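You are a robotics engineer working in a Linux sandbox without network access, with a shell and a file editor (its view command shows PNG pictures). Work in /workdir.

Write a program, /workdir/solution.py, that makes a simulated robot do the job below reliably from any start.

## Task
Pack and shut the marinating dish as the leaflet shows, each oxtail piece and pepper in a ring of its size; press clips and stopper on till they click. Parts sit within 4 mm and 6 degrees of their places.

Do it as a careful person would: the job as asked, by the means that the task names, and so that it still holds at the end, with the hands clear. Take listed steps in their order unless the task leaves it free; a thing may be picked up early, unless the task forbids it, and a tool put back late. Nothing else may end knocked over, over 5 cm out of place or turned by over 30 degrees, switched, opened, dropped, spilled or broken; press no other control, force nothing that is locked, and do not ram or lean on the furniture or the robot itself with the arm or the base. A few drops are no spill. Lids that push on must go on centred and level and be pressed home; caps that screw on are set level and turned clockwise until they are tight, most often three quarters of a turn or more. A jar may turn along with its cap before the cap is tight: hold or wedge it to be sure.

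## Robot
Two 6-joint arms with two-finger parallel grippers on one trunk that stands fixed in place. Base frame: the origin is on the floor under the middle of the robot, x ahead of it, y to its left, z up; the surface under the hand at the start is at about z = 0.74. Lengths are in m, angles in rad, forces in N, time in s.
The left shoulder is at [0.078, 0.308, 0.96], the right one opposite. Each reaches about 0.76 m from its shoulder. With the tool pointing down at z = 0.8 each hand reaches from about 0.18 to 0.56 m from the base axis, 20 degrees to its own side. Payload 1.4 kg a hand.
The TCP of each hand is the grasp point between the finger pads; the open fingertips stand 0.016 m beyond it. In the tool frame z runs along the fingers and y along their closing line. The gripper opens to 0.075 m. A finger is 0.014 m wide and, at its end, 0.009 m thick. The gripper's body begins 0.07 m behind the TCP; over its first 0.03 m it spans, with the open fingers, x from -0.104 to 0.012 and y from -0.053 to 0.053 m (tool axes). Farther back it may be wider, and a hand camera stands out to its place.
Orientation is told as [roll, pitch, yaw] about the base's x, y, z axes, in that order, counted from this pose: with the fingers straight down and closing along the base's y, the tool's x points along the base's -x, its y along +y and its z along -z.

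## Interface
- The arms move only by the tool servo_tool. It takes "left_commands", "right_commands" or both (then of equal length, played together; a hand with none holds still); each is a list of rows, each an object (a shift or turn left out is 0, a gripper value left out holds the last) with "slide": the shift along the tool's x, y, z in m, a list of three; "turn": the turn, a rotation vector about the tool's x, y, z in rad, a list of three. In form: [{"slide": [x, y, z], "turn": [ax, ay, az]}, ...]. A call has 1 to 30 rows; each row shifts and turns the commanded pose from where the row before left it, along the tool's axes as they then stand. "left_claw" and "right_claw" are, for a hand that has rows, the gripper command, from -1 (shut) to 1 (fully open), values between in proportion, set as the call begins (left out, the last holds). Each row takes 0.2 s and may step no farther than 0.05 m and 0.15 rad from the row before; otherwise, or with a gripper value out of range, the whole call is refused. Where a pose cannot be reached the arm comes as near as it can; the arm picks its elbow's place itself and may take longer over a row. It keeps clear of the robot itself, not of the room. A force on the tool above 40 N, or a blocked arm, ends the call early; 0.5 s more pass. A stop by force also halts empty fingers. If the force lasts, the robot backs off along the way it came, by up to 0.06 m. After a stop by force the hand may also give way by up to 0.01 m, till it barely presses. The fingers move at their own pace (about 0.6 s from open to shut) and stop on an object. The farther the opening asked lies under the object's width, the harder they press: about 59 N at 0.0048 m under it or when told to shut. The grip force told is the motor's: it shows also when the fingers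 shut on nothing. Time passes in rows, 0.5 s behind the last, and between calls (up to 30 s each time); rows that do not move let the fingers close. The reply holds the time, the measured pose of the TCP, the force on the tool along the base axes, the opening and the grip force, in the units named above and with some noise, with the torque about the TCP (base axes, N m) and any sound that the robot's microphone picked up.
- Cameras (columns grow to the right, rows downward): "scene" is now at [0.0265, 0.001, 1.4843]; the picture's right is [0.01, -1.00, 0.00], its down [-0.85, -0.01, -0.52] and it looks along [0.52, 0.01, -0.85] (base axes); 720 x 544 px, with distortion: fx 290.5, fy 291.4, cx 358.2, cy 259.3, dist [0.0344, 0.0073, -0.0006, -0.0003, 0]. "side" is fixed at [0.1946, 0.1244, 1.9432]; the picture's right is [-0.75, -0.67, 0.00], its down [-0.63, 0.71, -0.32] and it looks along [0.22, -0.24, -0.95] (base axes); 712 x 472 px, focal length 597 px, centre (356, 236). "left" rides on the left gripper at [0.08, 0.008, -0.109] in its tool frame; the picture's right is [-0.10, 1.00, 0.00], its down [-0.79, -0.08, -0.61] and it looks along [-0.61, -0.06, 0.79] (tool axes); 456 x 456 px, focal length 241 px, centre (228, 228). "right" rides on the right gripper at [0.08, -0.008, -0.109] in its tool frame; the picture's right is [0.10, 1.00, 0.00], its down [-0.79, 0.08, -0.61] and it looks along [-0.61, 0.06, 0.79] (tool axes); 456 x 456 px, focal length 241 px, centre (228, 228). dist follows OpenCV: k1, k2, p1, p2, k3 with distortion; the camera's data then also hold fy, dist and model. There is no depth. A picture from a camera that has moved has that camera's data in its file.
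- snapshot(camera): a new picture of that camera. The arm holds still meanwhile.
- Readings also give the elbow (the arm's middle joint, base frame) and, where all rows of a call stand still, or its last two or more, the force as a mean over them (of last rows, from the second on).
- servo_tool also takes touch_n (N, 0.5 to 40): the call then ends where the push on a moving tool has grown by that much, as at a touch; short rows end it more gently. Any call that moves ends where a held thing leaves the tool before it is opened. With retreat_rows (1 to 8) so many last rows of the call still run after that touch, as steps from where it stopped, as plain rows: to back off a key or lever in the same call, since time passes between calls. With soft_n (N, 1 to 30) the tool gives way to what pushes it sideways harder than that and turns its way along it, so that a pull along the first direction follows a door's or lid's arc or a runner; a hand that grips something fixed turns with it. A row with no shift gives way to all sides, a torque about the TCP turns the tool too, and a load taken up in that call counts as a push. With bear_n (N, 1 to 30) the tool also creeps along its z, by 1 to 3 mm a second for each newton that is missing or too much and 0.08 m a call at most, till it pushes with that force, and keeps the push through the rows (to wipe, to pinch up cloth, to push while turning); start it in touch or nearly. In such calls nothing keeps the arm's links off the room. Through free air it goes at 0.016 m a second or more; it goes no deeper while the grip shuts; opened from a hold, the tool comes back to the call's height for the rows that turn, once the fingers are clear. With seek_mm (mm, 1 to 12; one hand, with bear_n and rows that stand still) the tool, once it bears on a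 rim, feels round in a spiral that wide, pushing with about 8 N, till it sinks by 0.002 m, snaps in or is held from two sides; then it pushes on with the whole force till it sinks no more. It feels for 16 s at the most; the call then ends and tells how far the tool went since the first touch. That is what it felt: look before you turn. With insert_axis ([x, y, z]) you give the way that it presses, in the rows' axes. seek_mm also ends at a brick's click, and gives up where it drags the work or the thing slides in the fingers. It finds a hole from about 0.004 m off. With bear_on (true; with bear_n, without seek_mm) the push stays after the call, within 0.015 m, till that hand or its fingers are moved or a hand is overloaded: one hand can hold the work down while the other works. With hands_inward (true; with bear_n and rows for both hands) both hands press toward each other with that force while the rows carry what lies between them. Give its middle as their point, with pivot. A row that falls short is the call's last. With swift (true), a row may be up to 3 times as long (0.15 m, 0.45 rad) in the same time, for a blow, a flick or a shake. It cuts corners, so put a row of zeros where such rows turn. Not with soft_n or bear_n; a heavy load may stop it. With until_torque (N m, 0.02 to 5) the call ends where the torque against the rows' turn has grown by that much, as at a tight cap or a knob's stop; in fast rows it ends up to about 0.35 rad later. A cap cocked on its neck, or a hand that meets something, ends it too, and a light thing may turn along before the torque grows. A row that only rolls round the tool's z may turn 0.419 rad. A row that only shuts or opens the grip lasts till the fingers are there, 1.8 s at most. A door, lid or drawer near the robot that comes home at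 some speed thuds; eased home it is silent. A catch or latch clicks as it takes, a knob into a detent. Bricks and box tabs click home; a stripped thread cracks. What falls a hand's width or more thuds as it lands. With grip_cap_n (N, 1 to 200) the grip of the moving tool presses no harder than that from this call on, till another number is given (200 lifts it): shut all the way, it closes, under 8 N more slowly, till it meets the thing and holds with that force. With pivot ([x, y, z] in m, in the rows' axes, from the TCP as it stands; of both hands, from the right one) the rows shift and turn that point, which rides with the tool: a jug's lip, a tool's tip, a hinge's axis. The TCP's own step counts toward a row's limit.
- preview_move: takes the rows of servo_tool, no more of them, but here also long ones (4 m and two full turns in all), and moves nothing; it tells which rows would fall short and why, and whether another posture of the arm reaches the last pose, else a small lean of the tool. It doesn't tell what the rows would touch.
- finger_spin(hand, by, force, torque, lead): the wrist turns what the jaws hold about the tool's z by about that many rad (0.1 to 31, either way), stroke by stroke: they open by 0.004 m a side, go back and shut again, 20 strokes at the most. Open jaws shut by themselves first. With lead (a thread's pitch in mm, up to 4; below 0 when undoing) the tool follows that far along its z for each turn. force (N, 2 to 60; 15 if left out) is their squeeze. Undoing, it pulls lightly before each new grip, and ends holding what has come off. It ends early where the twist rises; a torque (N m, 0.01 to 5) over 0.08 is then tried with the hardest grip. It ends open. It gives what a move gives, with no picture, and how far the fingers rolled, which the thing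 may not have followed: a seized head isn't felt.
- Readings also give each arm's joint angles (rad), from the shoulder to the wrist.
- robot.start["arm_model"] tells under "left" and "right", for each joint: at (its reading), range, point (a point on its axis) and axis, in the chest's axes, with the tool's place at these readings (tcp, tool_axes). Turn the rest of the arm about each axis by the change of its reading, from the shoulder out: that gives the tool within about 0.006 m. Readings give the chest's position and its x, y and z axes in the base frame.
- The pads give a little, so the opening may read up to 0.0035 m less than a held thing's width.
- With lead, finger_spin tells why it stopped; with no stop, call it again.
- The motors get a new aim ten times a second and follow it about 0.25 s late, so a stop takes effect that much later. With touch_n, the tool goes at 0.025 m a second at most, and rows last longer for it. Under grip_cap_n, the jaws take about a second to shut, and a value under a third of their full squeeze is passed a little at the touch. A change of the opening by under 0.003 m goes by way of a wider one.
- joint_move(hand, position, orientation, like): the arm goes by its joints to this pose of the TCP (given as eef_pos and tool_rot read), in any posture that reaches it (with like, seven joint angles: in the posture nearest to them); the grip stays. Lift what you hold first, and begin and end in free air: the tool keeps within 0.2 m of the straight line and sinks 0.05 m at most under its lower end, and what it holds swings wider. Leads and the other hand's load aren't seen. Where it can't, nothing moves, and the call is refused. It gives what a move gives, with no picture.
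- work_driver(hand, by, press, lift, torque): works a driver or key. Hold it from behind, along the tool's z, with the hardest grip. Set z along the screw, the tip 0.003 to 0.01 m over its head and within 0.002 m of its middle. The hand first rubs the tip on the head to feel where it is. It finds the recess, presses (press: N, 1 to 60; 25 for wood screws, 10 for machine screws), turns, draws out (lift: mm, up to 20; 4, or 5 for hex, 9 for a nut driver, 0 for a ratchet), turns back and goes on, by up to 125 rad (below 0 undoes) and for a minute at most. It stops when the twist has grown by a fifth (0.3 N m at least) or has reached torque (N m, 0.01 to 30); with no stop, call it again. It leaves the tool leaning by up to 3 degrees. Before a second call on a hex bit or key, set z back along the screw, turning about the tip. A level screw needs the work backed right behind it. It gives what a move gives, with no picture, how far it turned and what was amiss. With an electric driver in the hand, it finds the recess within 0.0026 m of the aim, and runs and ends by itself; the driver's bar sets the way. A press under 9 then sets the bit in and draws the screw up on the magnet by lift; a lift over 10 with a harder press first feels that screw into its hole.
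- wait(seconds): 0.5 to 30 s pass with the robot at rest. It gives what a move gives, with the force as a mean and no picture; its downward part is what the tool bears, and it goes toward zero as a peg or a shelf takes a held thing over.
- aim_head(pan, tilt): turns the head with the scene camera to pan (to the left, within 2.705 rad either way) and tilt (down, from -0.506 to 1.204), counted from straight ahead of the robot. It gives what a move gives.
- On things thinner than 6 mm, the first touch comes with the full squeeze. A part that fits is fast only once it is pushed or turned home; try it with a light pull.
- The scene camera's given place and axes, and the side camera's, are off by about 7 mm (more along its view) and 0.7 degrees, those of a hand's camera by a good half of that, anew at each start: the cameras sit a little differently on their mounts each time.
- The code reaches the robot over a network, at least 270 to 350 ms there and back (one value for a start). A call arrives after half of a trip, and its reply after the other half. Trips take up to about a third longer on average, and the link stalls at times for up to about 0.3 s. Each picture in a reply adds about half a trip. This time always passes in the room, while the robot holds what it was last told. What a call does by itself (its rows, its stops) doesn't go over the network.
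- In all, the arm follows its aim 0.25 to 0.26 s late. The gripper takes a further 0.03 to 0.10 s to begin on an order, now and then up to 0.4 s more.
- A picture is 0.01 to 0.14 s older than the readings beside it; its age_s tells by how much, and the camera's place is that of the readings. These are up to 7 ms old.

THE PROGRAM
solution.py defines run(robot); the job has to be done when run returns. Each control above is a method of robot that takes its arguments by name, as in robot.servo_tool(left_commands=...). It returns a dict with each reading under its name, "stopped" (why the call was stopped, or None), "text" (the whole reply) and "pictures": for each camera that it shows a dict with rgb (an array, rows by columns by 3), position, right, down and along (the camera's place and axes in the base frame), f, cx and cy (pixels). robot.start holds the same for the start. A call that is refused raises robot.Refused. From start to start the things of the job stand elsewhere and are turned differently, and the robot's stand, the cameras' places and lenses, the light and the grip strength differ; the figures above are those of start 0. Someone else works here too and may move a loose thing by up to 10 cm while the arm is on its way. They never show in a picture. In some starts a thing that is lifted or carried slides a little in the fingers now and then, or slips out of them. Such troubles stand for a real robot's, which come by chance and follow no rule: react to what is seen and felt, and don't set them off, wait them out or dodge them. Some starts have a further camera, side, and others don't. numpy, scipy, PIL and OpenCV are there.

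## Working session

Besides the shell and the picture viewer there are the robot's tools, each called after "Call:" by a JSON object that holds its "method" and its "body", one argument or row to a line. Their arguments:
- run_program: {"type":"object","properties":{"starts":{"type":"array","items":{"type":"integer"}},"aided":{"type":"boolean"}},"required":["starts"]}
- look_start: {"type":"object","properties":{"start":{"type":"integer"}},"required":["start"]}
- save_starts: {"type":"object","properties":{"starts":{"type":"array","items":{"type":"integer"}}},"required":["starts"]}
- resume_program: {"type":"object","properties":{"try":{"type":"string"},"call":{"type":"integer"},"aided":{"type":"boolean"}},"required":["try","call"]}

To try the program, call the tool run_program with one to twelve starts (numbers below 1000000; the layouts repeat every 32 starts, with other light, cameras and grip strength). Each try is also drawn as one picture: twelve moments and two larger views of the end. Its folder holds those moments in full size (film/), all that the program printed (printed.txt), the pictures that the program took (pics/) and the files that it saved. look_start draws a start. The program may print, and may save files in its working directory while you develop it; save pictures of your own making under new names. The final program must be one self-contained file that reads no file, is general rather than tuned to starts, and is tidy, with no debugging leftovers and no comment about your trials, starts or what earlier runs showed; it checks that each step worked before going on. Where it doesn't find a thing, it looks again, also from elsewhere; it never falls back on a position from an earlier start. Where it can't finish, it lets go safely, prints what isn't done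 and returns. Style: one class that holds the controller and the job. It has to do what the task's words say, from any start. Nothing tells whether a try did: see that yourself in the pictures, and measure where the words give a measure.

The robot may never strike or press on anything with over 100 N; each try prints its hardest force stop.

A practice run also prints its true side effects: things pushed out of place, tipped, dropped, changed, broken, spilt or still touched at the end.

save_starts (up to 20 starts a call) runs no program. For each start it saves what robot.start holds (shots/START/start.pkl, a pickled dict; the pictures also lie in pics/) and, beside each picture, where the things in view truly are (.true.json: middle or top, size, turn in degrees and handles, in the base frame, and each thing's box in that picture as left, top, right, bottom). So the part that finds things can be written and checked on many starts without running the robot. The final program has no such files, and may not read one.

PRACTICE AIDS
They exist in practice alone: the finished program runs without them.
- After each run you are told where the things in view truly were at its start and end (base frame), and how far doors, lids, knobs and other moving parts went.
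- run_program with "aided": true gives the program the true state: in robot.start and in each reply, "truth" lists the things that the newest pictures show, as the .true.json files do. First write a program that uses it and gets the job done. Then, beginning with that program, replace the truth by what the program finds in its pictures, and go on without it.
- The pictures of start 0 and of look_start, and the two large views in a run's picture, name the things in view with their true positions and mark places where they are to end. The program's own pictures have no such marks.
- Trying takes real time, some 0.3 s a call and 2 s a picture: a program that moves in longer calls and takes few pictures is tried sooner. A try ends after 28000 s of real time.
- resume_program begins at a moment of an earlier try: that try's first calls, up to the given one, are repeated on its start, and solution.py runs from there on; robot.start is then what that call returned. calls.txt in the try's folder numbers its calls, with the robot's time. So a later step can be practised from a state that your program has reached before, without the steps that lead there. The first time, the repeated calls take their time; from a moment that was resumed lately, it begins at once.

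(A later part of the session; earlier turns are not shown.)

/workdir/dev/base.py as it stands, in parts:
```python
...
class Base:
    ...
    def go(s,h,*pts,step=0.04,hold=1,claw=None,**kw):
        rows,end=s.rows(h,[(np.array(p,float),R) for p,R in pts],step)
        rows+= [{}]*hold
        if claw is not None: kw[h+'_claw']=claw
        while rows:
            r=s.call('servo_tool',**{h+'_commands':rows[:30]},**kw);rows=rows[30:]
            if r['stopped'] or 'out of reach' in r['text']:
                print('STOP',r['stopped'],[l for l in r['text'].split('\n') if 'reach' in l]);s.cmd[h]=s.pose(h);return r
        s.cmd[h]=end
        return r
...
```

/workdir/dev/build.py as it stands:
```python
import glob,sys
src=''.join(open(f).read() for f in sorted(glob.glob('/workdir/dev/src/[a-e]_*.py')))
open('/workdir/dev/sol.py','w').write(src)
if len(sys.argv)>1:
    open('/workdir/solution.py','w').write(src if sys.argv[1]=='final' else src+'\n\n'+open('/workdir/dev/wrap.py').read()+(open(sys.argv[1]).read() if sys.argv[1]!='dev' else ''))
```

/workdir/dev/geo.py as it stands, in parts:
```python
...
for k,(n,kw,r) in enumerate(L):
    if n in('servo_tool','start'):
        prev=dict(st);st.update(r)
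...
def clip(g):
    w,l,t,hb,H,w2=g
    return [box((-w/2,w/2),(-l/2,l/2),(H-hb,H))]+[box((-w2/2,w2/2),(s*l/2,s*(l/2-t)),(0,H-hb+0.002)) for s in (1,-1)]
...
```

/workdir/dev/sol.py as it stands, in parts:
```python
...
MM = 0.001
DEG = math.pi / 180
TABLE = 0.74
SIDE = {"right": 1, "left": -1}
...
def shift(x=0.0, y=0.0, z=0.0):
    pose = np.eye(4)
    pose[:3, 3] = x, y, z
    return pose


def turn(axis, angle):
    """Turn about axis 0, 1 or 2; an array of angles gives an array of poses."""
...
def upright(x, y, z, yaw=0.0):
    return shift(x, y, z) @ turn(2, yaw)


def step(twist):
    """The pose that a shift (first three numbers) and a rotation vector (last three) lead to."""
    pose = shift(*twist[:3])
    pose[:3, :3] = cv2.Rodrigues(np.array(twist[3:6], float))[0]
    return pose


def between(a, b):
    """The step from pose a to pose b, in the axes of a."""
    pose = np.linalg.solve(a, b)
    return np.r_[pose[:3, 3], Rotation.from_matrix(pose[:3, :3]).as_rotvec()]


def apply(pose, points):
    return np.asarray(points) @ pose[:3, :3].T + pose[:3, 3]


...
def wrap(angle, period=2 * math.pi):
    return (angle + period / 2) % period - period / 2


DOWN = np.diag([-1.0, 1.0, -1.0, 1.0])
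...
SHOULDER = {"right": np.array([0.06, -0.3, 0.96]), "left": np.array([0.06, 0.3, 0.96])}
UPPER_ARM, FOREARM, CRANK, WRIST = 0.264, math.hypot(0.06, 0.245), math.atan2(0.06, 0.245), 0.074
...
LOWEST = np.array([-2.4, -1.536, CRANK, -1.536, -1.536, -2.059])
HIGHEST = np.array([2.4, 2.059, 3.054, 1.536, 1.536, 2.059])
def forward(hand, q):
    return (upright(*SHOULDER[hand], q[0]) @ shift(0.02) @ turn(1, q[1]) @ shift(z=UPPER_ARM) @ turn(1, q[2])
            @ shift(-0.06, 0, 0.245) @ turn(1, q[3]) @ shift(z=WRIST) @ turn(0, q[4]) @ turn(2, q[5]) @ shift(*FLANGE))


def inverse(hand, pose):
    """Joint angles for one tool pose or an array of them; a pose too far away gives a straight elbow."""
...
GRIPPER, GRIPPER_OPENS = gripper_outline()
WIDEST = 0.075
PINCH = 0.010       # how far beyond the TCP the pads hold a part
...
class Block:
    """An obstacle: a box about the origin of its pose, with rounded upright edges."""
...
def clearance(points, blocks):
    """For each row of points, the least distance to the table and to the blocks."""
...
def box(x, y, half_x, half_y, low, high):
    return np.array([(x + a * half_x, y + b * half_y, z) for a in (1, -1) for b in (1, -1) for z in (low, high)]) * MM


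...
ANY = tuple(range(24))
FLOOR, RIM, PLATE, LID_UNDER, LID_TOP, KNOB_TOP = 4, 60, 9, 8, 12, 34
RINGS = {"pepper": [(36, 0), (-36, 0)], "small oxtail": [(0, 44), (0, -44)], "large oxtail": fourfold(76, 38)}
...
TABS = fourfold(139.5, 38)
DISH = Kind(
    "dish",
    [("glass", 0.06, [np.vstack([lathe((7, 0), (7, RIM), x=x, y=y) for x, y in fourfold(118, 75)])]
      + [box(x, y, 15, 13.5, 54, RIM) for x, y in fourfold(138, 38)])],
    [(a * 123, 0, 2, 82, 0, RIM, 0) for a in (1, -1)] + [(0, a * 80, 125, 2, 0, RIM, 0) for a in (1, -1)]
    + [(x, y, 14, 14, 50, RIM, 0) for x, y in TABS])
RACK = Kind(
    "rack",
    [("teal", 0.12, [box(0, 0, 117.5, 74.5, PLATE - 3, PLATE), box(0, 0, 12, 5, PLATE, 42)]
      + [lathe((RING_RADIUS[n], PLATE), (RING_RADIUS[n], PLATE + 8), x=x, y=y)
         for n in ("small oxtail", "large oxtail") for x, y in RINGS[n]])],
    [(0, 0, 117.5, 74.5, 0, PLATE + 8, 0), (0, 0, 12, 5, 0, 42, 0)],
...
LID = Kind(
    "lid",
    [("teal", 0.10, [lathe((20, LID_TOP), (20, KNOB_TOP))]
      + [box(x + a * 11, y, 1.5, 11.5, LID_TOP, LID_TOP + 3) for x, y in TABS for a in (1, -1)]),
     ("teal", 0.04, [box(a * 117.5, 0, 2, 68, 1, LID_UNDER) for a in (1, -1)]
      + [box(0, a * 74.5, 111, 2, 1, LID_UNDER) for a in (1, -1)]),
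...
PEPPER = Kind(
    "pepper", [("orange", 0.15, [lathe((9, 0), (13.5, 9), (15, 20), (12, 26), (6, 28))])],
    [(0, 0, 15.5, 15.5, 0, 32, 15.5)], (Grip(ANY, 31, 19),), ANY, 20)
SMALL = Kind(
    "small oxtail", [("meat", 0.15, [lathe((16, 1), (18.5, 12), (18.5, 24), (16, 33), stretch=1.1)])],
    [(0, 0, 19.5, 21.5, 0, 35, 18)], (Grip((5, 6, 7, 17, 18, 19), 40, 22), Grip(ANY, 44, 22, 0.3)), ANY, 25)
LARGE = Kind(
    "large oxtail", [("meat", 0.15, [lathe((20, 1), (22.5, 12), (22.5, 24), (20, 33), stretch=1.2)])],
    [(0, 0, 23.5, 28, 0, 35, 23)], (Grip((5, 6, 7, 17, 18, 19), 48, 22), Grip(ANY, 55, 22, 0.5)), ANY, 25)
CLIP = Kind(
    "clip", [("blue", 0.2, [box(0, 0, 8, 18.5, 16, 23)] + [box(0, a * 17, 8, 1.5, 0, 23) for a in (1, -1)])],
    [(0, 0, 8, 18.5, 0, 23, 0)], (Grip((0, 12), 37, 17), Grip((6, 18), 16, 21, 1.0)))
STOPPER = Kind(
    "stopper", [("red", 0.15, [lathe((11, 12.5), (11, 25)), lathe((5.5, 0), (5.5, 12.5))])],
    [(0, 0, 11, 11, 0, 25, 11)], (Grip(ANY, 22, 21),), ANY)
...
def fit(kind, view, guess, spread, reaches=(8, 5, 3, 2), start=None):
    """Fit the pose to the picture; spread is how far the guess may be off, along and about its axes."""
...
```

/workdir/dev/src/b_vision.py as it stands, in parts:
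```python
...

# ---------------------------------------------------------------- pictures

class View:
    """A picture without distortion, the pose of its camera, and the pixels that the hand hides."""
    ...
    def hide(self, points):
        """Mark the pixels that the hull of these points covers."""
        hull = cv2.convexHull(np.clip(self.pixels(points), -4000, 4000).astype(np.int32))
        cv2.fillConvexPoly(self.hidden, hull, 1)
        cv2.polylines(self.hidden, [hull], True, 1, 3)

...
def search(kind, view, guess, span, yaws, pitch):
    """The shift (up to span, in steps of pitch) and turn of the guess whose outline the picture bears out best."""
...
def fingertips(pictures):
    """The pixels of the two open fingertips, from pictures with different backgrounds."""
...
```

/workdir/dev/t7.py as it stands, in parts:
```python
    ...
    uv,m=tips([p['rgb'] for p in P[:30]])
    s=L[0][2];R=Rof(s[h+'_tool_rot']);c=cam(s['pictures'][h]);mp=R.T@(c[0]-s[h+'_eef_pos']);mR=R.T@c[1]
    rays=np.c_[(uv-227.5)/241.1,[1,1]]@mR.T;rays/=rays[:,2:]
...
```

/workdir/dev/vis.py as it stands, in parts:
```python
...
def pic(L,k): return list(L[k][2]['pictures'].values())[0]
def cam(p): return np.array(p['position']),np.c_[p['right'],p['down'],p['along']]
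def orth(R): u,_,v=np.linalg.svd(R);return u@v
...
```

```bash
cd /workdir/dev/src; cat > c_robot.py <<'E'


# ---------------------------------------------------------------- the controller and the job

@dataclass(eq=False)
class Thing:
    kind: Kind
    pose: np.ndarray
    placed: bool = False

    def blocks(self):
        return [Block(self.pose @ shift(x * MM, y * MM, (low + high) / 2 * MM),
                      np.array([half_x, half_y, (high - low) / 2]) * MM, corner * MM)
                for x, y, half_x, half_y, low, high, corner in self.kind.bulk]

    def corners(self):
        return np.vstack([box(*bulk[:6]) for bulk in self.kind.bulk])


@dataclass
class Arm:
    aim: np.ndarray                 # the commanded pose
    mount: np.ndarray               # the camera in the tool's frame, as given
    swing: float                    # the last reading of the first joint
    slack: float = 0.0              # where in its play that joint lies, from -1 to 1
    errors: np.ndarray = field(default_factory=lambda: USUAL_ERRORS.copy())
    sights: list = field(default_factory=list)
    landmarks: list = field(default_factory=list)
    tips: np.ndarray = None
    parked: bool = False
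    holds: Thing = None
    in_hand: np.ndarray = None      # the held thing in the tool's frame


# An arm's errors: six joint offsets, a step of its base, a step of its camera, and the play of its first joint.
USUAL_ERRORS = np.r_[0, 0, 0, 0.02, np.zeros(14), 0.002]
ERROR_SPREAD = np.r_[0.012, 0.015, 0.015, 0.05, 0.04, 0.05, [0.012] * 3, 0.012, 0.015, 0.001, [0.006] * 3, [0.007] * 3, 0.001]
OPEN_TIPS = np.array([[6.8, -39, 13.5], [6.8, 39, 13.5]]) * MM
YAWS = np.arange(24) * 15 * DEG
TILTS = np.array([0, 8, 16, 23, 30, 36, 42]) * DEG
HOVER = 0.045


class Setback(Exception):
    """A move did not go as planned; the step starts over with a fresh look."""


def camera_of(picture):
    pose = shift(*picture["position"])
    u, _, v = np.linalg.svd(np.c_[picture["right"], picture["down"], picture["along"]])
    pose[:3, :3] = u @ v
    return pose


def adjoint(pose):
    """Turns a small step in the axes of pose into the same step in the axes that pose is given in."""
    axes, (x, y, z) = pose[:3, :3], pose[:3, 3]
    return np.block([[axes, np.array([[0, -z, y], [z, 0, -x], [-y, x, 0]]) @ axes], [np.zeros((3, 3)), axes]])


class DishPacker:
    def __init__(self, robot):
        self.robot = robot
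        self.state = dict(robot.start)
        self.arms = {}
        for hand in SIDE:
            read = self.reading(hand)
            mount = np.linalg.solve(read, camera_of(robot.start["pictures"][hand]))
            self.arms[hand] = Arm(read, mount, inverse(hand, read)[0])
        self.things = []
        self.leaflets = []

    # ------------------------------------------------------------ where the hands truly are

    def call(self, name, **arguments):
        reply = getattr(self.robot, name)(**arguments)
        self.state.update(reply)
        for hand, arm in self.arms.items():
            swing = inverse(hand, self.reading(hand))[0]
            if abs(swing - arm.swing) > 0.0003:
                arm.slack, arm.swing = np.clip(arm.slack - (swing - arm.swing) / USUAL_ERRORS[18], -1, 1), swing
        return reply

    def reading(self, hand):
        roll, pitch, yaw = self.state[hand + "_tool_rot"]
        return upright(*self.state[hand + "_eef_pos"], yaw) @ turn(1, pitch) @ turn(0, roll) @ DOWN

    def gap(self, hand):
        return self.state[hand + "_finger_gap"]

    @staticmethod
    def base(hand, errors):
        return shift(*SHOULDER[hand]) @ step(errors[6:12]) @ shift(*-SHOULDER[hand])

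    def true_tool(self, hand, q, slack, errors):
        return self.base(hand, errors) @ forward(hand, q + errors[:6] + np.eye(6)[0] * slack * errors[18])

    def tool(self, hand):
        arm = self.arms[hand]
        return self.true_tool(hand, inverse(hand, self.reading(hand)), arm.slack, arm.errors)

    def joints(self, hand, poses):
        """The joint readings at which the tool truly has these poses."""
        arm = self.arms[hand]
        q = inverse(hand, np.linalg.inv(self.base(hand, arm.errors)) @ poses)
        return q - arm.errors[:6] - np.eye(6)[0] * arm.slack * arm.errors[18]

    def strain(self, hand, poses, spare=1.0):
        """A cost that grows toward the joints' limits and is infinite where the poses are out of reach."""
        q = self.joints(hand, poses)
        room = np.minimum(q - LOWEST, HIGHEST - q).min(-1) - 0.07 * spare
        bend = q[..., 2] + min(self.arms[hand].errors[2], 0) - CRANK - 0.05 - 0.2 * spare
        return np.where((room < 0) | (bend < 0), np.inf, np.exp(-np.abs(room) / 0.1) + np.exp(-np.abs(bend) / 0.2))

    def room(self, hand, poses, gap, without=(), load=None):
        """How far the gripper at these poses, with the points of its load, keeps from everything else."""
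        points = GRIPPER + GRIPPER_OPENS * gap
        points = points if load is None else np.vstack([points, load])
        points = points @ poses[:, :3, :3].transpose(0, 2, 1) + poses[:, None, :3, 3]
        blocks = self.leaflets + [b for thing in self.things if thing not in without for b in thing.blocks()]
        own_shoulder = np.linalg.norm(points[..., :2] - SHOULDER[hand][:2], axis=-1).min(1) - 0.10
        return np.minimum(clearance(points, blocks), own_shoulder)

    # ------------------------------------------------------------ moving

    def drive(self, hand, aims, rest=1, gap=None, **options):
        """Command these poses, one a row, then rest; False if the move was cut short."""
        arm = self.arms[hand]
        twists = [between(a, b) for a, b in zip([arm.aim] + aims, aims)]
        rows = [{"slide": t[:3].tolist(), "turn": t[3:].tolist()} for t in twists] + [{}] * rest
        if gap is not None:
            options[hand + "_claw"] = float(np.clip(2 * gap / WIDEST - 1, -1, 1))
        for first in range(0, len(rows), 30):
            reply = self.call("servo_tool", **{hand + "_commands": rows[first:first + 30]}, **options)
            if reply["stopped"] or "out of reach" in reply["text"] or "would meet" in reply["text"]:
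                arm.aim = self.reading(hand)
                return False
        arm.aim = aims[-1] if aims else arm.aim
        return True

    def glide(self, hand, poses, pace=0.035, keep_lag=True, **options):
        """Lead the tool through these poses, starting and ending gently; pace is the longest row."""
        arm = self.arms[hand]
        now = inverse(hand, self.reading(hand))
        path = np.vstack([now, self.joints(hand, np.array(poses))])
        lag = inverse(hand, arm.aim) - now
        marks = [forward(hand, q) for q in path]
        hops = np.array([between(a, b) for a, b in zip(marks, marks[1:])])
        rows = np.maximum(np.linalg.norm(hops[:, :3], axis=1) / pace, np.linalg.norm(hops[:, 3:], axis=1) / 0.125)
        rows = np.r_[0, np.cumsum(rows + 1e-6)]
        count = math.ceil(rows[-1] + 1.5 * min(rows[-1], 1.5))
        speed = np.minimum(np.minimum(np.arange(count), np.arange(count)[::-1]) * 0.35 + 0.3, 1)
        share = np.cumsum(speed) / speed.sum()
        aims = [np.array([np.interp(s * rows[-1], rows, column) for column in path.T]) + lag * (1 if keep_lag else 1 - s)
                for s in share]
        arm.parked = False
        return self.drive(hand, [forward(hand, q) for q in aims], **options)

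    def straight(self, hand, goal, pace=0.02, **options):
        start = self.tool(hand)
        twist = between(start, goal)
        count = int(np.linalg.norm(twist[:3]) / 0.01) + 1
        return self.glide(hand, [start @ step(twist * (k + 1) / count) for k in range(count)], pace, **options)

    def settle(self, hand, goal, within=0.5 * MM, tries=5):
        """Nudge the tool till it is at the goal, which friction and weight keep it from at first."""
        for _ in range(tries):
            miss = between(self.tool(hand), goal)
            off = goal[:3, :3] @ miss[:3]
            if max(math.hypot(*off[:2]), abs(off[2]) / 2, 0.08 * np.linalg.norm(miss[3:])) < within:
                return
            if not self.straight(hand, goal):
                raise Setback("the hand was stopped")

    def travel(self, hand, goal, gap=None):
        """Go to the goal through free air, in an arc about the shoulder that keeps a load level."""
        arm = self.arms[hand]

        def polar(pose):
            x, y, _ = pose[:3, 3] - SHOULDER[hand]
            yaw, pitch, roll = Rotation.from_matrix((pose @ DOWN)[:3, :3]).as_euler("ZYX")
            return np.array([math.atan2(y, x), math.hypot(x, y), pose[2, 3], wrap(yaw - math.atan2(y, x)), pitch, roll])

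        def poses_through(keys):
            keys = np.vstack([np.linspace(a, b, 2 + int(np.abs((b - a) * (25, 70, 70, 9, 9, 9)).max()))[1:]
                              for a, b in zip(keys, keys[1:])])
            poses = turn(2, keys[:, 0] + keys[:, 3]) @ turn(1, keys[:, 4]) @ turn(0, keys[:, 5]) @ DOWN
            poses[:, :2, 3] = SHOULDER[hand][:2] + keys[:, 1:2] * np.c_[np.cos(keys[:, 0]), np.sin(keys[:, 0])]
            poses[:, 2, 3] = keys[:, 2]
            return poses

        def raised(key, height, radius):
            top = np.r_[key[0], np.clip(key[1], 0.3, radius), max(key[2], height), key[3:]]
            return [key, key + (top - key) * (0, 0.15, 0.6, 0, 0, 0), top]

        first, last = polar(self.tool(hand)), polar(goal)
        load = apply(arm.in_hand, arm.holds.corners()) if arm.holds else None
        width = max(self.gap(hand), gap or 0)
        routes = [[first, last]] + [raised(first, height, radius) + raised(last, height, radius)[::-1]
                                    for radius in (0.7, 0.5, 0.44, 0.38, 0.32) for height in (0.85, 0.88, 0.92)]
        ends = self.room(hand, np.array([self.tool(hand), goal]), width, [arm.holds], load)
        best, most = None, -np.inf
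        for keys in routes:
            poses = poses_through(keys)
            if np.isfinite(self.strain(hand, poses[1:-1], 0.0)).all():
                away = [np.linalg.norm(poses[:, :3, 3] - end[:3, 3], axis=1) for end in (self.tool(hand), goal)]
                wanted = np.minimum(np.minimum(ends[0] + 0.1 * away[0], ends[1] + 0.1 * away[1]) - 0.003, 0.017)
                spare = (self.room(hand, poses, width, [arm.holds], load) - wanted).min()
                if spare > most:
                    best, most = poses, spare
                if spare > 0:
                    break
        if best is None or most < -0.012:
            raise Setback("no free way for the " + hand + " hand")
        if not self.glide(hand, best, 0.03 if arm.holds else 0.042, keep_lag=False, gap=gap):
            raise Setback("the " + hand + " hand was stopped on its way")

    def park(self, hand):
        if not self.arms[hand].parked:
            self.travel(hand, upright(*SHOULDER[hand], -SIDE[hand] * 95 * DEG) @ shift(0.3) @ DOWN)
            self.arms[hand].parked = True

    def use(self, hand):
        """Clear the way for this hand, and learn its errors if it has not worked yet."""
        self.park("left" if hand == "right" else "right")
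        if not self.arms[hand].sights:
            self.calibrate(hand)

    # ------------------------------------------------------------ looking with a hand

    def look(self, hand):
        arm = self.arms[hand]
        picture = self.robot.snapshot(camera=hand)["pictures"][hand]
        view = View(picture, None)
        view.joints, view.slack = inverse(hand, camera_of(picture) @ np.linalg.inv(arm.mount)), arm.slack
        view.tool = self.true_tool(hand, view.joints, view.slack, arm.errors)
        view.camera = view.tool @ arm.mount @ step(arm.errors[12:18])
        points = GRIPPER + GRIPPER_OPENS * self.gap(hand)
        for side in (1, -1):
            finger = points[GRIPPER_OPENS[:, 1] * side > 0]
            view.hide(apply(view.tool, finger[finger[:, 2] >= -0.025]))
            view.hide(apply(view.tool, finger[finger[:, 2] <= -0.023]))
        view.hidden[285:] = 1
        return view

    def viewpoints(self, hand, points, margin=0.03):
        """Tool poses from which the camera sees these points, and a cost for each."""
        arm = self.arms[hand]
        middle = points.mean(0)
        mount = arm.mount @ step(arm.errors[12:18])
        x, y, _ = middle - SHOULDER[hand]
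        yaw, tilt, roll, distance = (a.ravel() for a in np.meshgrid(
            np.arange(-105, 106, 15) * DEG, np.arange(-25, 36, 12) * DEG, np.array([-18, 0, 18]) * DEG,
            [0.17, 0.21, 0.25, 0.30, 0.36]))
        poses = turn(2, math.atan2(y, x) + yaw) @ turn(1, -tilt) @ turn(0, roll) @ DOWN
        ray = mount[:3, :3] @ (0, -0.44, 0.9)
        poses[:, :3, 3] = middle - (poses[:, :3, :3] @ (mount[:3, 3] + ray * distance[:, None])[..., None])[..., 0]
        cameras = poses @ mount
        local = (points - cameras[:, None, :3, 3]) @ cameras[:, :3, :3]
        right, down = local[..., 0] / local[..., 2], local[..., 1] / local[..., 2]
        in_view = ((np.abs(right) < 0.88) & (down > -0.88) & (down < -0.17) & (local[..., 2] > 0)).mean(1)
        slant = np.arccos(np.clip((cameras[:, 2, 3] - middle[2]) / distance, -1, 1))
        cost = 4 * (1 - in_view) + (slant / (40 * DEG)) ** 2 + distance / 0.12 + self.strain(hand, poses)
        keep = np.argsort(cost)[:min(500, np.isfinite(cost).sum())]
        if len(keep):
            load = apply(arm.in_hand, arm.holds.corners()) if arm.holds else None
            keep = keep[self.room(hand, poses[keep], WIDEST, [arm.holds], load) > margin]
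        if not len(keep):
            raise Setback("no place to look from")
        return poses[keep], cost[keep]

    def go_and_look(self, hand, points, unlike=(), margin=0.03):
        """Take a picture of these points, from a posture unlike those of the given views."""
        poses, cost = self.viewpoints(hand, points, margin)
        q = self.joints(hand, poses)
        cost = cost + 0.3 * np.abs(q - inverse(hand, self.reading(hand))).max(1)
        for view in unlike:
            cost = cost + 4 * np.exp(-np.linalg.norm((q - view.joints) * (2, 1, 1, 1.5, 2, 1), axis=1) ** 2 / 1.2)
        self.travel(hand, poses[cost.argmin()], None if self.arms[hand].holds else WIDEST)
        return self.look(hand)

    # ------------------------------------------------------------ learning an arm's errors

    def learn(self, hand, view, sight):
        """Add a sight of the newest landmark, solve for the arm's errors anew, and return that landmark's pose."""
        arm = self.arms[hand]
        seen = np.linalg.solve(view.camera, sight.pose)
        wobble = adjoint(np.linalg.inv(seen)) * np.repeat([0.4 * MM, 0.12 * DEG], 3)
        spread = np.linalg.inv(sight.weight + np.eye(6)) + wobble @ wobble.T
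        arm.sights.append((view.joints, view.slack, seen, np.linalg.cholesky(np.linalg.inv(spread)).T, len(arm.landmarks) - 1))
        del arm.sights[7:-12]
        used = sorted({entry[4] for entry in arm.sights})

        def misses(x):
            errors, moves = x[:19], dict(zip(used, x[19:].reshape(-1, 6)))
            mount = arm.mount @ step(errors[12:18])
            out = [(errors - USUAL_ERRORS) / ERROR_SPREAD] + [moves[k] / arm.landmarks[k][1] for k in used]
            for q, slack, seen, whiten, k in arm.sights:
                pose = self.true_tool(hand, q, slack, errors) @ mount @ seen
                out.append(whiten @ between(pose, arm.landmarks[k][0] @ step(moves[k])))
            if arm.tips is not None:
                tips = apply(np.linalg.inv(mount), OPEN_TIPS)
                out.append((tips[:, :2] / tips[:, 2:] - arm.tips).ravel() / 0.003)
            return np.concatenate(out)

        x = least_squares(misses, np.r_[arm.errors, np.zeros(6 * len(used))], x_scale=0.01, loss="soft_l1", f_scale=2.5,
                          ftol=1e-4, max_nfev=12).x
        arm.errors = x[:19]
        return arm.landmarks[-1][0] @ step(x[-6:])

    def calibrate(self, hand):
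        """Look at the rack in several postures and at the fingertips, to learn where hand and camera truly are."""
        arm, rack = self.arms[hand], self.one(RACK)
        views, good = [], 0
        while good < 6:
            if len(views) >= 14:
                raise Setback("the " + hand + " camera cannot make out the rack")
            view = self.go_and_look(hand, apply(rack.pose, box(0, 0, 105, 65, PLATE, PLATE)), views, 0.03 if good > 1 else 0.045)
            views.append(view)
            guess, _ = search(RACK, view, rack.pose, 0.05, np.arange(-12, 13, 3) * DEG, 0.005)
            sight = fit(RACK, view, guess, [0.02, 0.02, 0.02, 0.07, 0.07, 0.1], (16, 12, 8, 5, 3, 2, 2))
            if sight.holes < 8 or sight.support < 0.45:
                continue
            if not arm.landmarks:
                arm.landmarks.append((rack.pose, [0.002, 0.002, 0.0005, 0.001, 0.001, 0.01]))
            rack.pose = self.learn(hand, view, sight)
            good += 1
            tips = fingertips([v.rgb for v in views]) if good == 5 else None
            if tips is not None:
                arm.tips = (tips - view.centre) / view.focal

    def all(self, kind):
        return [thing for thing in self.things if thing.kind is kind]

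    def one(self, kind):
        return self.all(kind)[0]

    # ------------------------------------------------------------ planning a carry

    @staticmethod
    def grasp(grip, yaw, tilt):
        """The tool's pose in the frame of the part."""
        return shift(z=grip.height * MM) @ turn(2, yaw) @ turn(1, -tilt) @ DOWN @ shift(z=-PINCH)

    def grasp_costs(self, hand, thing, site, grip, gap, rise):
        """The cost of each turn (rows) and tilt (columns) of this grip on the thing, were it at the site."""
        poses = site @ self.grasp(grip, YAWS[:, None], TILTS[None])
        cost = (self.strain(hand, poses) + self.strain(hand, shift(z=rise) @ poses, 0.6)) / 2 + (TILTS / (25 * DEG)) ** 2
        reached = np.isfinite(cost)
        if reached.any():
            room = self.room(hand, poses[reached], gap, [thing]) - MM
            cost[reached] += np.where(room < 0, np.inf, 4 * np.exp(-np.abs(room) / 0.003))
        return cost

    def best_carry(self, thing, source, site, turns, rise=HOVER):
        """The cheapest way from source to site: (cost, hand, grip, grasp, the pose in which the thing ends)."""
        best = (np.inf,)
        for hand in SIDE:
            for grip in thing.kind.grips:
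                taking = self.grasp_costs(hand, thing, source, grip, min((grip.width + 16) * MM, WIDEST), HOVER)
                facing = np.array(grip.turns)
                if not np.isfinite(taking[facing]).any():
                    continue
                leaving = self.grasp_costs(hand, thing, site, grip, (grip.width + 7) * MM, rise)
                for k in turns:
                    cost = taking[facing] + leaving[(facing + k) % 24] + grip.cost
                    i, j = np.unravel_index(cost.argmin(), cost.shape)
                    if cost[i, j] < best[0]:
                        best = (cost[i, j], hand, grip, self.grasp(grip, YAWS[facing[i]], TILTS[j]), site @ turn(2, YAWS[k]))
        return best
E
cat > ../wrap.py <<'E'
import pickle as _pk, time as _tm
np.set_printoptions(precision=3,suppress=True,linewidth=170)
KINDS={'clip':CLIP,'dish':DISH,'rack':RACK,'lid':LID,'pepper':PEPPER,'small':SMALL,'large':LARGE,'stopper':STOPPER}
def kindof(t): return next((v for k,v in KINDS.items() if k in t['name']),None)
def tpose(t): return upright(*t['centre'][:2],t['foot_top_z'][0],t['yaw']*DEG)
def mmdeg(x): return np.r_[x[:3]/MM,x[3:6]/DEG].round(1)
class Logged:
    def __init__(s,robot):
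        s.r=robot;s.start=robot.start;s.Refused=robot.Refused;s.log=[('start',{},dict(robot.start))];s.truth=robot.start.get('truth');s.notes=[]
    def __getattr__(s,name):
        def f(**kw):
            r=getattr(s.r,name)(**kw);s.log.append((name,kw,dict(r)))
            if r.get('truth') and r.get('pictures'): s.truth=r['truth']
            return r
        return f
    def save(s): _pk.dump(s.log,open('log.pkl','wb'))
E
cat > ../p1.py <<'E'
class Probe(DishPacker):
    def look(s,h):
        v=super().look(h);s.robot.log[-1][1].update(camera_pose=v.camera,tool=v.tool,hidden=np.packbits(v.hidden),tag=getattr(s,'tag',''));return v
    def n(s): return len(s.robot.log)-1
    def true(s,th):
        c=[t for t in s.robot.truth if kindof(t) is th.kind]
        return min(c,key=lambda t:np.hypot(*(np.array(t['centre'][:2])-th.pose[:2,3]))) if c else None
    def say(s,h,*a):
        st=s.state;snd=[l for l in st['text'].split('\n') if 'ound' in l or 'click' in l or 'thud' in l]
        lag=(s.arms[h].aim[:3,3]-s.reading(h)[:3,3])/MM
        print(s.n(),*a,'gap %.1f'%(s.gap(h)/MM),'F',st[h+'_contact_force'],'lag',lag.round(1),st['stopped'] or '',*snd)
    def rel(s,th,site):
        t=s.true(th);e=between(site,tpose(t));e[5]=wrap(e[5],math.pi);return f"{mmdeg(e)[[0,1,2,5]]} tilt {t['tilt']}"
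    def relook(s,h,th,tag):
        s.tag=tag;v=s.look(h);k=th.kind
        if k in(SMALL,LARGE): return v,None
        g,_=search(k,v,th.pose,0.015,np.array([-8,-4,0,4,8])*DEG if len(k.turns)==2 else [0],0.003)
        return v,fit(k,v,g,[.01,.01,.002,.005,.005,.2 if len(k.turns)==2 else 1e-4])
    def carry(s,th,site,turns,ref,rise=HOVER,press=0):
        k=th.kind;plan=s.best_carry(th,th.pose,site,turns,rise);print('==',k.name,round(plan[0],1),plan[1:3])
        _,h,grip,G,dest=plan;s.use(h);arm=s.arms[h]
        if ref is not None:
            views=[];arm.landmarks.append((ref.pose,[.01,.01,.001,.002,.002,.1]));off=np.linalg.solve(ref.pose,dest)
            for i in range(2 if k in(RACK,LID) else 1):
                s.tag='ref';v=s.go_and_look(h,apply(ref.pose,ref.corners()),views);views.append(v)
                g,_=search(ref.kind,v,ref.pose,0.02,np.array([-4,-2,0,2,4])*DEG,0.003);si=fit(ref.kind,v,g,[.01,.01,.004,.01,.01,.1])
                ref.pose=s.learn(h,v,si);print(s.n(),'ref',ref.kind.name,round(si.support,2),si.holes,mmdeg(between(ref.pose,si.pose)),'truth',s.rel(ref,ref.pose))
            dest=ref.pose@off
        s.travel(h,shift(z=HOVER)@th.pose@G,min((grip.width+16)*MM,WIDEST));v,si=s.relook(h,th,'hover')
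        if si: th.pose=si.pose
        else: t=s.true(th);th.pose=tpose(t)
        print(s.n(),'seen',si and round(si.support,2),s.rel(th,th.pose))
        for dz in (.025,0):
            s.straight(h,shift(z=dz)@th.pose@G);e0=mmdeg(between(s.tool(h),shift(z=dz)@th.pose@G));n=s.n();s.settle(h,shift(z=dz)@th.pose@G)
            s.say(h,'down',e0,s.n()-n,mmdeg(between(s.tool(h),shift(z=dz)@th.pose@G)))
        v,si=s.relook(h,th,'pre');print(s.n(),'pre',si and mmdeg(between(th.pose,si.pose)))
        s.drive(h,[],6,gap=0,grip_cap_n=k.force);s.say(h,'shut',s.state[h+'_finger_force'])
        arm.holds,arm.in_hand=th,np.linalg.solve(s.tool(h),th.pose)
        s.straight(h,shift(z=HOVER)@s.tool(h));s.say(h,'lift')
        s.travel(h,shift(z=rise)@dest@np.linalg.inv(arm.in_hand));s.tag='held';v=s.look(h);th.pose=v.tool@arm.in_hand
        si=fit(k,v,th.pose,[.003,.003,.003,.04,.04,.04]);print(s.n(),'held',round(si.support,2),mmdeg(between(th.pose,si.pose)),'truth',s.rel(th,th.pose))
        if k not in(SMALL,LARGE,PEPPER,STOPPER): arm.in_hand=np.linalg.solve(v.tool,si.pose)
        goal=dest@np.linalg.inv(arm.in_hand)
        for dz in {RACK.name:(.062,.03,.004),CLIP.name:(.03,.02),STOPPER.name:(.025,.016)}.get(k.name,(.025,.012)):
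            s.straight(h,shift(z=dz)@goal);s.settle(h,shift(z=dz)@goal)
        s.tag='low';s.look(h);th.pose=s.tool(h)@arm.in_hand;s.say(h,'low',mmdeg(between(dest,th.pose)),'truth',s.rel(th,dest))
        for i in range(int(dz/.002)+2+press):
            ok=s.drive(h,[shift(z=-.002)@arm.aim],1);s.say(h,'   ',mmdeg(between(dest,s.tool(h)@arm.in_hand)))
            if not ok or 'click' in s.state['text']: break
        s.tag='down';s.look(h);print('down truth',s.rel(th,dest))
        s.drive(h,[],4,gap=(grip.width+7)*MM);arm.holds=None;th.pose=dest;s.say(h,'open')
        s.straight(h,shift(z=rise)@s.tool(h));s.tag='after';s.look(h);print(s.n(),'END',s.rel(th,dest), s.true(th)['foot_top_z'])
def run(robot):
    r=Logged(robot);s=Probe(r);t0=_tm.time()
    try:
        s.park('left');s.park('right');s.call('aim_head',pan=-0.12,tilt=1.0);r.snapshot(camera='scene')
        s.things=[Thing(kindof(t),tpose(t)) for t in r.truth if kindof(t)]
        D=s.one(DISH);x0=D.pose[0,3]+0.25
        s.leaflets=[Block(shift(x0,D.pose[1,3],TABLE)@turn(1,31*DEG)@shift(0.05,0,0.15),np.array([0.05,0.21,0.15]))]
        of=lambda k:sorted(s.all(k),key=lambda t:t.pose[1,3]);srt=lambda l:sorted(l,key=lambda T:T[1,3])
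        R=s.one(RACK);s.carry(R,D.pose@shift(z=FLOOR*MM),(0,12),D,0.075)
        for k,n in ((PEPPER,2),(SMALL,1),(LARGE,4)):
            for th,(x,y) in list(zip(of(k),sorted(RINGS[k.name],key=lambda p:apply(R.pose,(p[0]*MM,p[1]*MM,0))[1])))[:n]:
                s.carry(th,R.pose@shift(x*MM,y*MM,PLATE*MM),ANY,R)
        Ld=s.one(LID);s.carry(Ld,D.pose@shift(z=(RIM-LID_UNDER)*MM),(0,12),D)
        s.carry(s.one(STOPPER),Ld.pose@shift(z=.0215),ANY,Ld,press=8)
        for th,(x,y) in list(zip(of(CLIP),sorted(TABS,key=lambda p:apply(Ld.pose,(p[0]*MM,p[1]*MM,0))[1])))[:3]:
            s.carry(th,Ld.pose@shift(x*MM,y*MM,-.004),(0,12),Ld,press=8)
    finally:
        for h in SIDE: print(h,np.degrees(s.arms[h].errors[:6]).round(1),mmdeg(s.arms[h].errors[6:]),mmdeg(s.arms[h].errors[12:]),s.arms[h].errors[18])
        print('time',_tm.time()-t0,_tm.process_time());r.save()
E
cd ..; python build.py p1.py; python -c "import sys;sys.path.insert(0,'/workdir');import solution"
```

```text
(no output)
```

Call:
{"method": "run_program", "body": {
  "starts": [21],
  "aided": true
}}

```text
start 21: the program crashed; ended at 378 s after 205 calls; force stops 0; side effects: none; picture: runs/010_start21/film.png
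truly, at the start (base frame, m): marinating dish middle [0.295, -0.1, 0.77], turned -90.0 degrees; marinating rack middle [0.449, 0.2, 0.761], turned -90.0 degrees; large curried oxtail piece middle [0.311, 0.412, 0.757], turned 121.0 degrees; large curried oxtail piece middle [0.312, 0.192, 0.761], turned -2.0 degrees; large curried oxtail piece middle [0.245, 0.116, 0.761], turned 65.0 degrees; large curried oxtail piece middle [0.328, 0.333, 0.757], turned 93.0 degrees; small curried oxtail piece middle [0.291, 0.266, 0.761], turned -90.0 degrees; small curried oxtail piece middle [0.313, 0.116, 0.761], turned -2.0 degrees; scotch bonnet pepper middle [0.436, 0.047, 0.756], turned -80.0 degrees; scotch bonnet pepper middle [0.5, 0.044, 0.756], turned 54.0 degrees; marinating lid middle [0.319, -0.456, 0.757], turned 113.0 degrees; lid clip middle [0.497, -0.28, 0.751], turned 31.0 degrees; lid clip middle [0.437, -0.082, 0.751], turned 106.0 degrees; lid clip middle [0.468, -0.215, 0.751], turned 97.0 degrees; lid clip middle [0.472, -0.161, 0.751], turned 32.0 degrees; vent stopper middle [0.423, -0.005, 0.752], turned 155.0 degrees
truly, at the end (base frame, m): marinating dish middle [0.295, -0.1, 0.77], turned -90.0 degrees; marinating rack middle [0.296, -0.101, 0.767], turned -90.0 degrees; large curried oxtail piece middle [0.311, 0.412, 0.757], turned 121.0 degrees; large curried oxtail piece middle [0.312, 0.192, 0.761], turned -2.0 degrees; large curried oxtail piece middle [0.245, 0.117, 0.761], turned 65.0 degrees; large curried oxtail piece middle [0.328, 0.333, 0.757], turned 93.0 degrees; small curried oxtail piece middle [0.291, 0.266, 0.761], turned -90.0 degrees; small curried oxtail piece middle [0.338, -0.105, 0.77], turned 30.0 degrees; scotch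 bonnet pepper middle [0.296, -0.065, 0.769], turned -90.0 degrees; scotch bonnet pepper middle [0.294, -0.138, 0.769], turned -150.0 degrees; marinating lid middle [0.319, -0.456, 0.757], turned 113.0 degrees; lid clip middle [0.497, -0.28, 0.751], turned 31.0 degrees; lid clip middle [0.437, -0.082, 0.751], turned 106.0 degrees; lid clip middle [0.468, -0.215, 0.751], turned 97.0 degrees; lid clip middle [0.472, -0.161, 0.751], turned 32.0 degrees; vent stopper middle [0.423, -0.005, 0.752], turned 155.0 degrees
  -1.5 -32.5] 
178 pre None
179 shut 21.6 gap 40.2 F [-1.4, -2.5, 3.3] lag [ -1.5  -0.6 -14.7] 
180 lift gap 40.2 F [-0.1, -0.2, -1.5] lag [0.4 2.3 7.9] 
182 held 0.35 [-1.6 -1.  -1.2 -0.  -0.3  0.2] truth [-3.6  0.  -0.1  1.2] tilt 1
190 low [-0.1 -0.  11.2 -0.1  0.1 -0.1] truth [-3.9 -0.4 12.   1.1] tilt 0 gap 40.2 F [-0.6, -1.2, -0.2] lag [-0.3  0.1 -0.6] 
191     [-0.3 -0.  10.4 -0.1  0.1 -0.1] gap 40.2 F [0.2, 0.4, 0.0] lag [-0.1  0.1 -1.8] 
192     [-0.6 -0.   8.7 -0.1  0.2 -0.1] gap 40.2 F [-0.4, -0.8, 1.6] lag [ 0.2  0.2 -2.1] 
193     [-0.7 -0.1  8.5 -0.1  0.2 -0.1] gap 40.2 F [-0.1, 0.5, 2.1] lag [ 0.1  0.4 -3.9] 
194     [-0.6 -0.1  8.4 -0.1  0.2 -0.1] gap 40.2 F [-0.5, -1.2, 4.5] lag [-0.   0.5 -5.8] 
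195     [-0.6 -0.   8.2 -0.1  0.2 -0.1] gap 40.2 F [-0.9, -0.4, 5.0] lag [ 0.2  0.2 -7.6] 
196     [-0.7  0.3  8.3 -0.1  0.2 -0.1] gap 40.2 F [-0.7, -1.7, 5.5] lag [ 0.4 -0.1 -9.7] 
197     [-0.7  0.2  8.1 -0.1  0.2 -0.1] gap 40.2 F [-2.4, -1.8, 7.7] lag [  0.2   0.2 -11.5] 
198     [-0.6  0.2  8.  -0.1  0.2 -0.1] gap 40.2 F [-1.7, -1.3, 9.5] lag [  0.1   0.3 -13.4] 
down truth [-3.9 -0.4  9.   1.1] tilt 1
200 open gap 51.4 F [-0.4, 0.3, 0.4] lag [  1.3   1.6 -14.6] 
202 END [-3.  -0.9 -2.   0.1] tilt 0 [0.753, 0.788]
== large oxtail 0.9 ('right', Grip(turns=(5, 6, 7, 17, 18, 19), width=48, height=22, cost=0.0))
204 ref rack 0.91 35 [-0.3 -0.  -0.1 -0.   0.2  0. ] truth [-2.  -0.3  0.3  0.2] tilt 0
right [ 0.2  0.3 -0.2  0.7  0.6 -0.9] [ 1.8 -1.4  0.7 -0.1 -0.4  0. ] [-6.8  0.8 -1.4 -0.5  0.  -0. ] 0.0012818020733457447
left [-0.3 -0.1  0.  -4.  -0.9  1.5] [-16.   -2.    3.8   0.2  -0.   -0. ] [ 0.   1.3 -0.7  0.5  0.1 -0.1] 0.001977034949914245
time 377.85838317871094 18.371023065
Traceback (most recent call last):
  File "solution.py", line 894, in run
    s.carry(th,R.pose@shift(x*MM,y*MM,PLATE*MM),ANY,R)
    ~~~~~~~^^^^^^^^^^^^^^^^^^^^^^^^^^^^^^^^^^^^^^^^^^^
  File "solution.py", line 859, in carry
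    s.travel(h,shift(z=HOVER)@th.pose@G,min((grip.width+16)*MM,WIDEST));v,si=s.relook(h,th,'hover')
    ~~~~~~~~^^^^^^^^^^^^^^^^^^^^^^^^^^^^^^^^^^^^^^^^^^^^^^^^^^^^^^^^^^^
  File "solution.py", line 658, in travel
    raise Setback("the " + hand + " hand was stopped on its way")
<run_path>.Setback: the right hand was stopped on its way
```

```bash
cd /workdir; grep -v '^[0-9]*     \[' runs/010_start21/printed.txt | head -70 | cut -c1-170; sed -n '/^== rack/,/^== pepper/p' runs/010_start21/printed.txt | grep '^[0-9]*     \['; cd dev; python -c "
from dv import *
L=load('010');print(L[-1][2]['text'][:600], len(L[-1][1]['right_commands']))"
```

```text
== rack 0.3 ('left', Grip(turns=(0, 12), width=10, height=30, cost=0.0))
18 ref dish 0.77 0 [ 1.8  3.1  0.2  1.6 -1.1 -0.3] truth [-2.2 -1.6  0.   0.2] tilt 0
21 ref dish 0.93 0 [ 0.3  0.7  3.   0.3 -0.2  0. ] truth [-2.1 -1.2 -0.7  0.2] tilt 0
23 seen 0.96 [-0.1 -0.4  0.9 -0.1] tilt 0
29 down [ 0.5 -0.8  1.4 -0.   0.2  0. ] 5 [ 0.1 -0.2 -0.1 -0.2  0.1  0.1] gap 26.1 F [0.6, 0.1, -0.1] lag [0.6 0.5 1.4] 
35 down [-0.  -1.4  5.1  0.6 -0.1 -0.2] 5 [ 0.3  0.8 -1.  -0.3  0.1  0. ] gap 26.1 F [0.7, -0.6, -0.1] lag [-0.3  0.2  0.4] 
36 pre [12.6 -0.2  0.3  0.   0.   0.1]
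37 shut 50.8 gap 11.0 F [-0.1, 0.4, 0.4] lag [-0.6  0.   0.3] 
38 lift gap 11.0 F [0.4, 1.5, -2.0] lag [1.6 0.4 7.7] 
40 held 0.72 [ 0.4 -0.7 -0.3 -0.4  0.   0. ] truth [-0.9 -1.3 -1.6 -0.4] tilt 0
45 low [-0.4 -0.5  3.5 -0.   0.3  0.1] truth [-3.1 -1.2  1.3  0.2] tilt 1 gap 11.0 F [-0.9, 0.8, 0.1] lag [ 1.8 -0.1 -0.2] 
down truth [-1.1 -0.2  1.3  0.2] tilt 0
51 open gap 16.9 F [-0.8, 1.2, 0.4] lag [ 1.5 -0.4 -2.3] 
53 END [-1.1 -0.2  1.3  0.2] tilt 0 [0.746, 0.788]
== pepper 2.2 ('left', Grip(turns=(0, 1, 2, 3, 4, 5, 6, 7, 8, 9, 10, 11, 12, 13, 14, 15, 16, 17, 18, 19, 20, 21, 22, 23), width=31, height=19, cost=0.0))
55 ref rack 0.93 43 [ 0.3  0.   1.1 -0.  -0.2 -0. ] truth [-1.3  0.  -0.1  0.1] tilt 0
58 seen 0.86 [2.6 0.3 0.1 0. ] tilt 0
64 down [ 0.7 -0.3  0.5  0.3 -0.  -0.1] 5 [-0.5  0.4  0.7 -0.1 -0.1 -0.1] gap 46.6 F [7.0, -3.4, -1.6] lag [-0.  -0.9  4. ] 
68 down [-0.6  1.4  8.1 -0.5 -0.2 -0. ] 3 [-0.3 -0.2 -0.5  0.1 -0.1  0.1] gap 46.6 F [-1.5, -0.2, 0.3] lag [ 0.6  0.8 -2.6] 
69 pre [ 3.5 -2.6  0.8 -0.   0.   0. ]
70 shut 18.0 gap 27.3 F [-0.3, 0.0, 0.0] lag [-0.4  0.6 -1.5] 
71 lift gap 27.3 F [0.9, -1.0, -1.1] lag [1.1 0.2 7.1] 
74 held 0.97 [ 3.   0.2  1.2 -0.3  1.3 -0. ] truth [ 4.4 -1.6  0.7 -0.1] tilt 0
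87 low [-0.3  1.2 14.4  0.1  0.  -0.2] truth [ 1.4 -1.1 14.8  0.1] tilt 0 gap 27.3 F [-1.2, 2.2, -0.6] lag [-1.1  0.5 -0. ] 
down truth [ 2.  -0.3  3.8  0.1] tilt 0
97 open gap 38.4 F [-1.4, 1.3, 0.2] lag [-0.5 -0.7 -1.2] 
99 END [ 2.  -0.3 -2.2  0.1] tilt 0 [0.753, 0.785]
== pepper 1.2 ('left', Grip(turns=(0, 1, 2, 3, 4, 5, 6, 7, 8, 9, 10, 11, 12, 13, 14, 15, 16, 17, 18, 19, 20, 21, 22, 23), width=31, height=19, cost=0.0))
101 ref rack 0.92 41 [ 0.1  0.   0.1  0.  -0.  -0. ] truth [-1.3  0.  -0.2  0.1] tilt 0
104 seen 0.9 [-0.4 -0.9 -0.3 -0. ] tilt 0
110 down [ 0.8  0.2 -2.3 -0.1 -0.1  0.1] 5 [-0.4 -1.  -0.4  0.1  0.1 -0. ] gap 46.9 F [-0.4, 0.6, -0.3] lag [ 1.6 -0.7  4.7] 
116 down [ 0.1  3.   8.8 -0.7  0.1 -0.2] 5 [-0.4 -1.  -1.   0.4 -0.1  0. ] gap 46.9 F [0.9, -0.1, -0.5] lag [ 0.4  1.3 -0.9] 
117 pre [ 0.8 -0.7  0.5  0.   0.   0. ]
118 shut 17.7 gap 27.5 F [1.6, -0.5, 0.6] lag [-0.1  1.7 -1.3] 
119 lift gap 27.5 F [-0.2, -0.4, -1.0] lag [2.2 0.2 5.6] 
121 held 0.78 [-1.4 -0.7 -1.9  0.4  0.5 -0.1] truth [-0.9 -1.8 -0.4  0.1] tilt 1
134 low [-0.5  0.6 11.1  0.1 -0.1 -0.2] truth [-1.3 -1.  10.9  0.1] tilt 0 gap 27.5 F [0.7, -0.5, 0.2] lag [0.7 0.9 2.5] 
down truth [-1.3 -0.  -0.1  0.1] tilt 1
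144 open gap 38.5 F [0.0, -0.3, 1.0] lag [ 0.1  1.  -2. ] 
146 END [-1.3 -0.  -2.1  0.1] tilt 0 [0.753, 0.785]
== small oxtail 1.3 ('right', Grip(turns=(0, 1, 2, 3, 4, 5, 6, 7, 8, 9, 10, 11, 12, 13, 14, 15, 16, 17, 18, 19, 20, 21, 22, 23), width=44, height=22, cost=0.3))
163 ref rack 0.91 35 [-0.1  0.2 -0.2  0.1  0.1 -0. ] truth [-1.6 -0.2  0.2  0.3] tilt 0
165 seen None [0. 0. 0. 0.] tilt 0
171 down [-0.5 -0.6  0.4  0.  -0.1 -0.3] 5 [ 0.2  1.2 -0.4 -0.5  0.1  0.1] gap 59.8 F [-1.4, -3.1, -0.6] lag [-0.2  1.   1. ] 
177 down [ 1.7 -1.1  7.2  0.6  0.2 -0. ] 5 [ 0.9 -0.7  5.   0.6  0.1  0.1] gap 59.8 F [0.3, 1.6, 11.9] lag [ -3.9  -1.5 -32.5] 
178 pre None
179 shut 21.6 gap 40.2 F [-1.4, -2.5, 3.3] lag [ -1.5  -0.6 -14.7] 
180 lift gap 40.2 F [-0.1, -0.2, -1.5] lag [0.4 2.3 7.9] 
182 held 0.35 [-1.6 -1.  -1.2 -0.  -0.3  0.2] truth [-3.6  0.  -0.1  1.2] tilt 1
190 low [-0.1 -0.  11.2 -0.1  0.1 -0.1] truth [-3.9 -0.4 12.   1.1] tilt 0 gap 40.2 F [-0.6, -1.2, -0.2] lag [-0.3  0.1 -0.6] 
down truth [-3.9 -0.4  9.   1.1] tilt 1
200 open gap 51.4 F [-0.4, 0.3, 0.4] lag [  1.3   1.6 -14.6] 
202 END [-3.  -0.9 -2.   0.1] tilt 0 [0.753, 0.788]
== large oxtail 0.9 ('right', Grip(turns=(5, 6, 7, 17, 18, 19), width=48, height=22, cost=0.0))
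204 ref rack 0.91 35 [-0.3 -0.  -0.1 -0.   0.2  0. ] truth [-2.  -0.3  0.3  0.2] tilt 0
right [ 0.2  0.3 -0.2  0.7  0.6 -0.9] [ 1.8 -1.4  0.7 -0.1 -0.4  0. ] [-6.8  0.8 -1.4 -0.5  0.  -0. ] 0.0012818020733457447
left [-0.3 -0.1  0.  -4.  -0.9  1.5] [-16.   -2.    3.8   0.2  -0.   -0. ] [ 0.   1.3 -0.7  0.5  0.1 -0.1] 0.001977034949914245
time 377.85838317871094 18.371023065
Traceback (most recent call last):
  File "solution.py", line 894, in run
    s.carry(th,R.pose@shift(x*MM,y*MM,PLATE*MM),ANY,R)
    ~~~~~~~^^^^^^^^^^^^^^^^^^^^^^^^^^^^^^^^^^^^^^^^^^^
  File "solution.py", line 859, in carry
    s.travel(h,shift(z=HOVER)@th.pose@G,min((grip.width+16)*MM,WIDEST));v,si=s.relook(h,th,'hover')
    ~~~~~~~~^^^^^^^^^^^^^^^^^^^^^^^^^^^^^^^^^^^^^^^^^^^^^^^^^^^^^^^^^^^
  File "solution.py", line 658, in travel
46     [ 0.5  0.1  3.2  0.1  0.1 -0. ] gap 11.0 F [0.1, 0.6, 0.4] lag [ 1.3  0.7 -1.8] 
47     [ 1.3 -0.1  2.4 -0.  -0.1 -0.1] gap 11.0 F [-2.4, 3.6, 1.8] lag [ 1.7  1.5 -3. ] 
48     [ 1.7  0.5  2.4 -0.  -0.3 -0.1] gap 11.0 F [1.1, -1.4, 1.4] lag [ 0.7  1.5 -4.9] 
49     [ 1.8  0.1  2.2 -0.1 -0.3 -0.1] gap 11.0 F [1.0, -2.0, 2.1] lag [ 1.2  1.7 -6.7] 
time_s: 377.4
left_eef_pos: [0.055, 0.5855, 0.9583]
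left_tool_rot: [-0.008, 0.07, 1.684]
left_contact_force: [-0.6, 0.3, 0.4]
left_torque: [0.0, -0.01, 0.01]
left_finger_gap: 0.0385
left_finger_force: 0.0
left_joint angles: [-1.607, 0.284, 0.0, 1.599, 1.326, 1.557, 0.075]
left_elbow: [0.0558, 0.3938, 1.2095]
right_eef_pos: [0.2506, 0.1071, 0.8271]
right_tool_rot: [-0.006, -0.019, 2.536]
right_contact_force: [-1.5, -1.7, 0.9]
right_torque: [0.0, 0.01, -0.04]
right_finger_gap: 0.0639
right_finger_force: 0.1
right_joint angles: [1.222, 0.827, 0.0, 1.267, 1.037, 1.555, -1.314]
right_elbow: [0.1341 26
```

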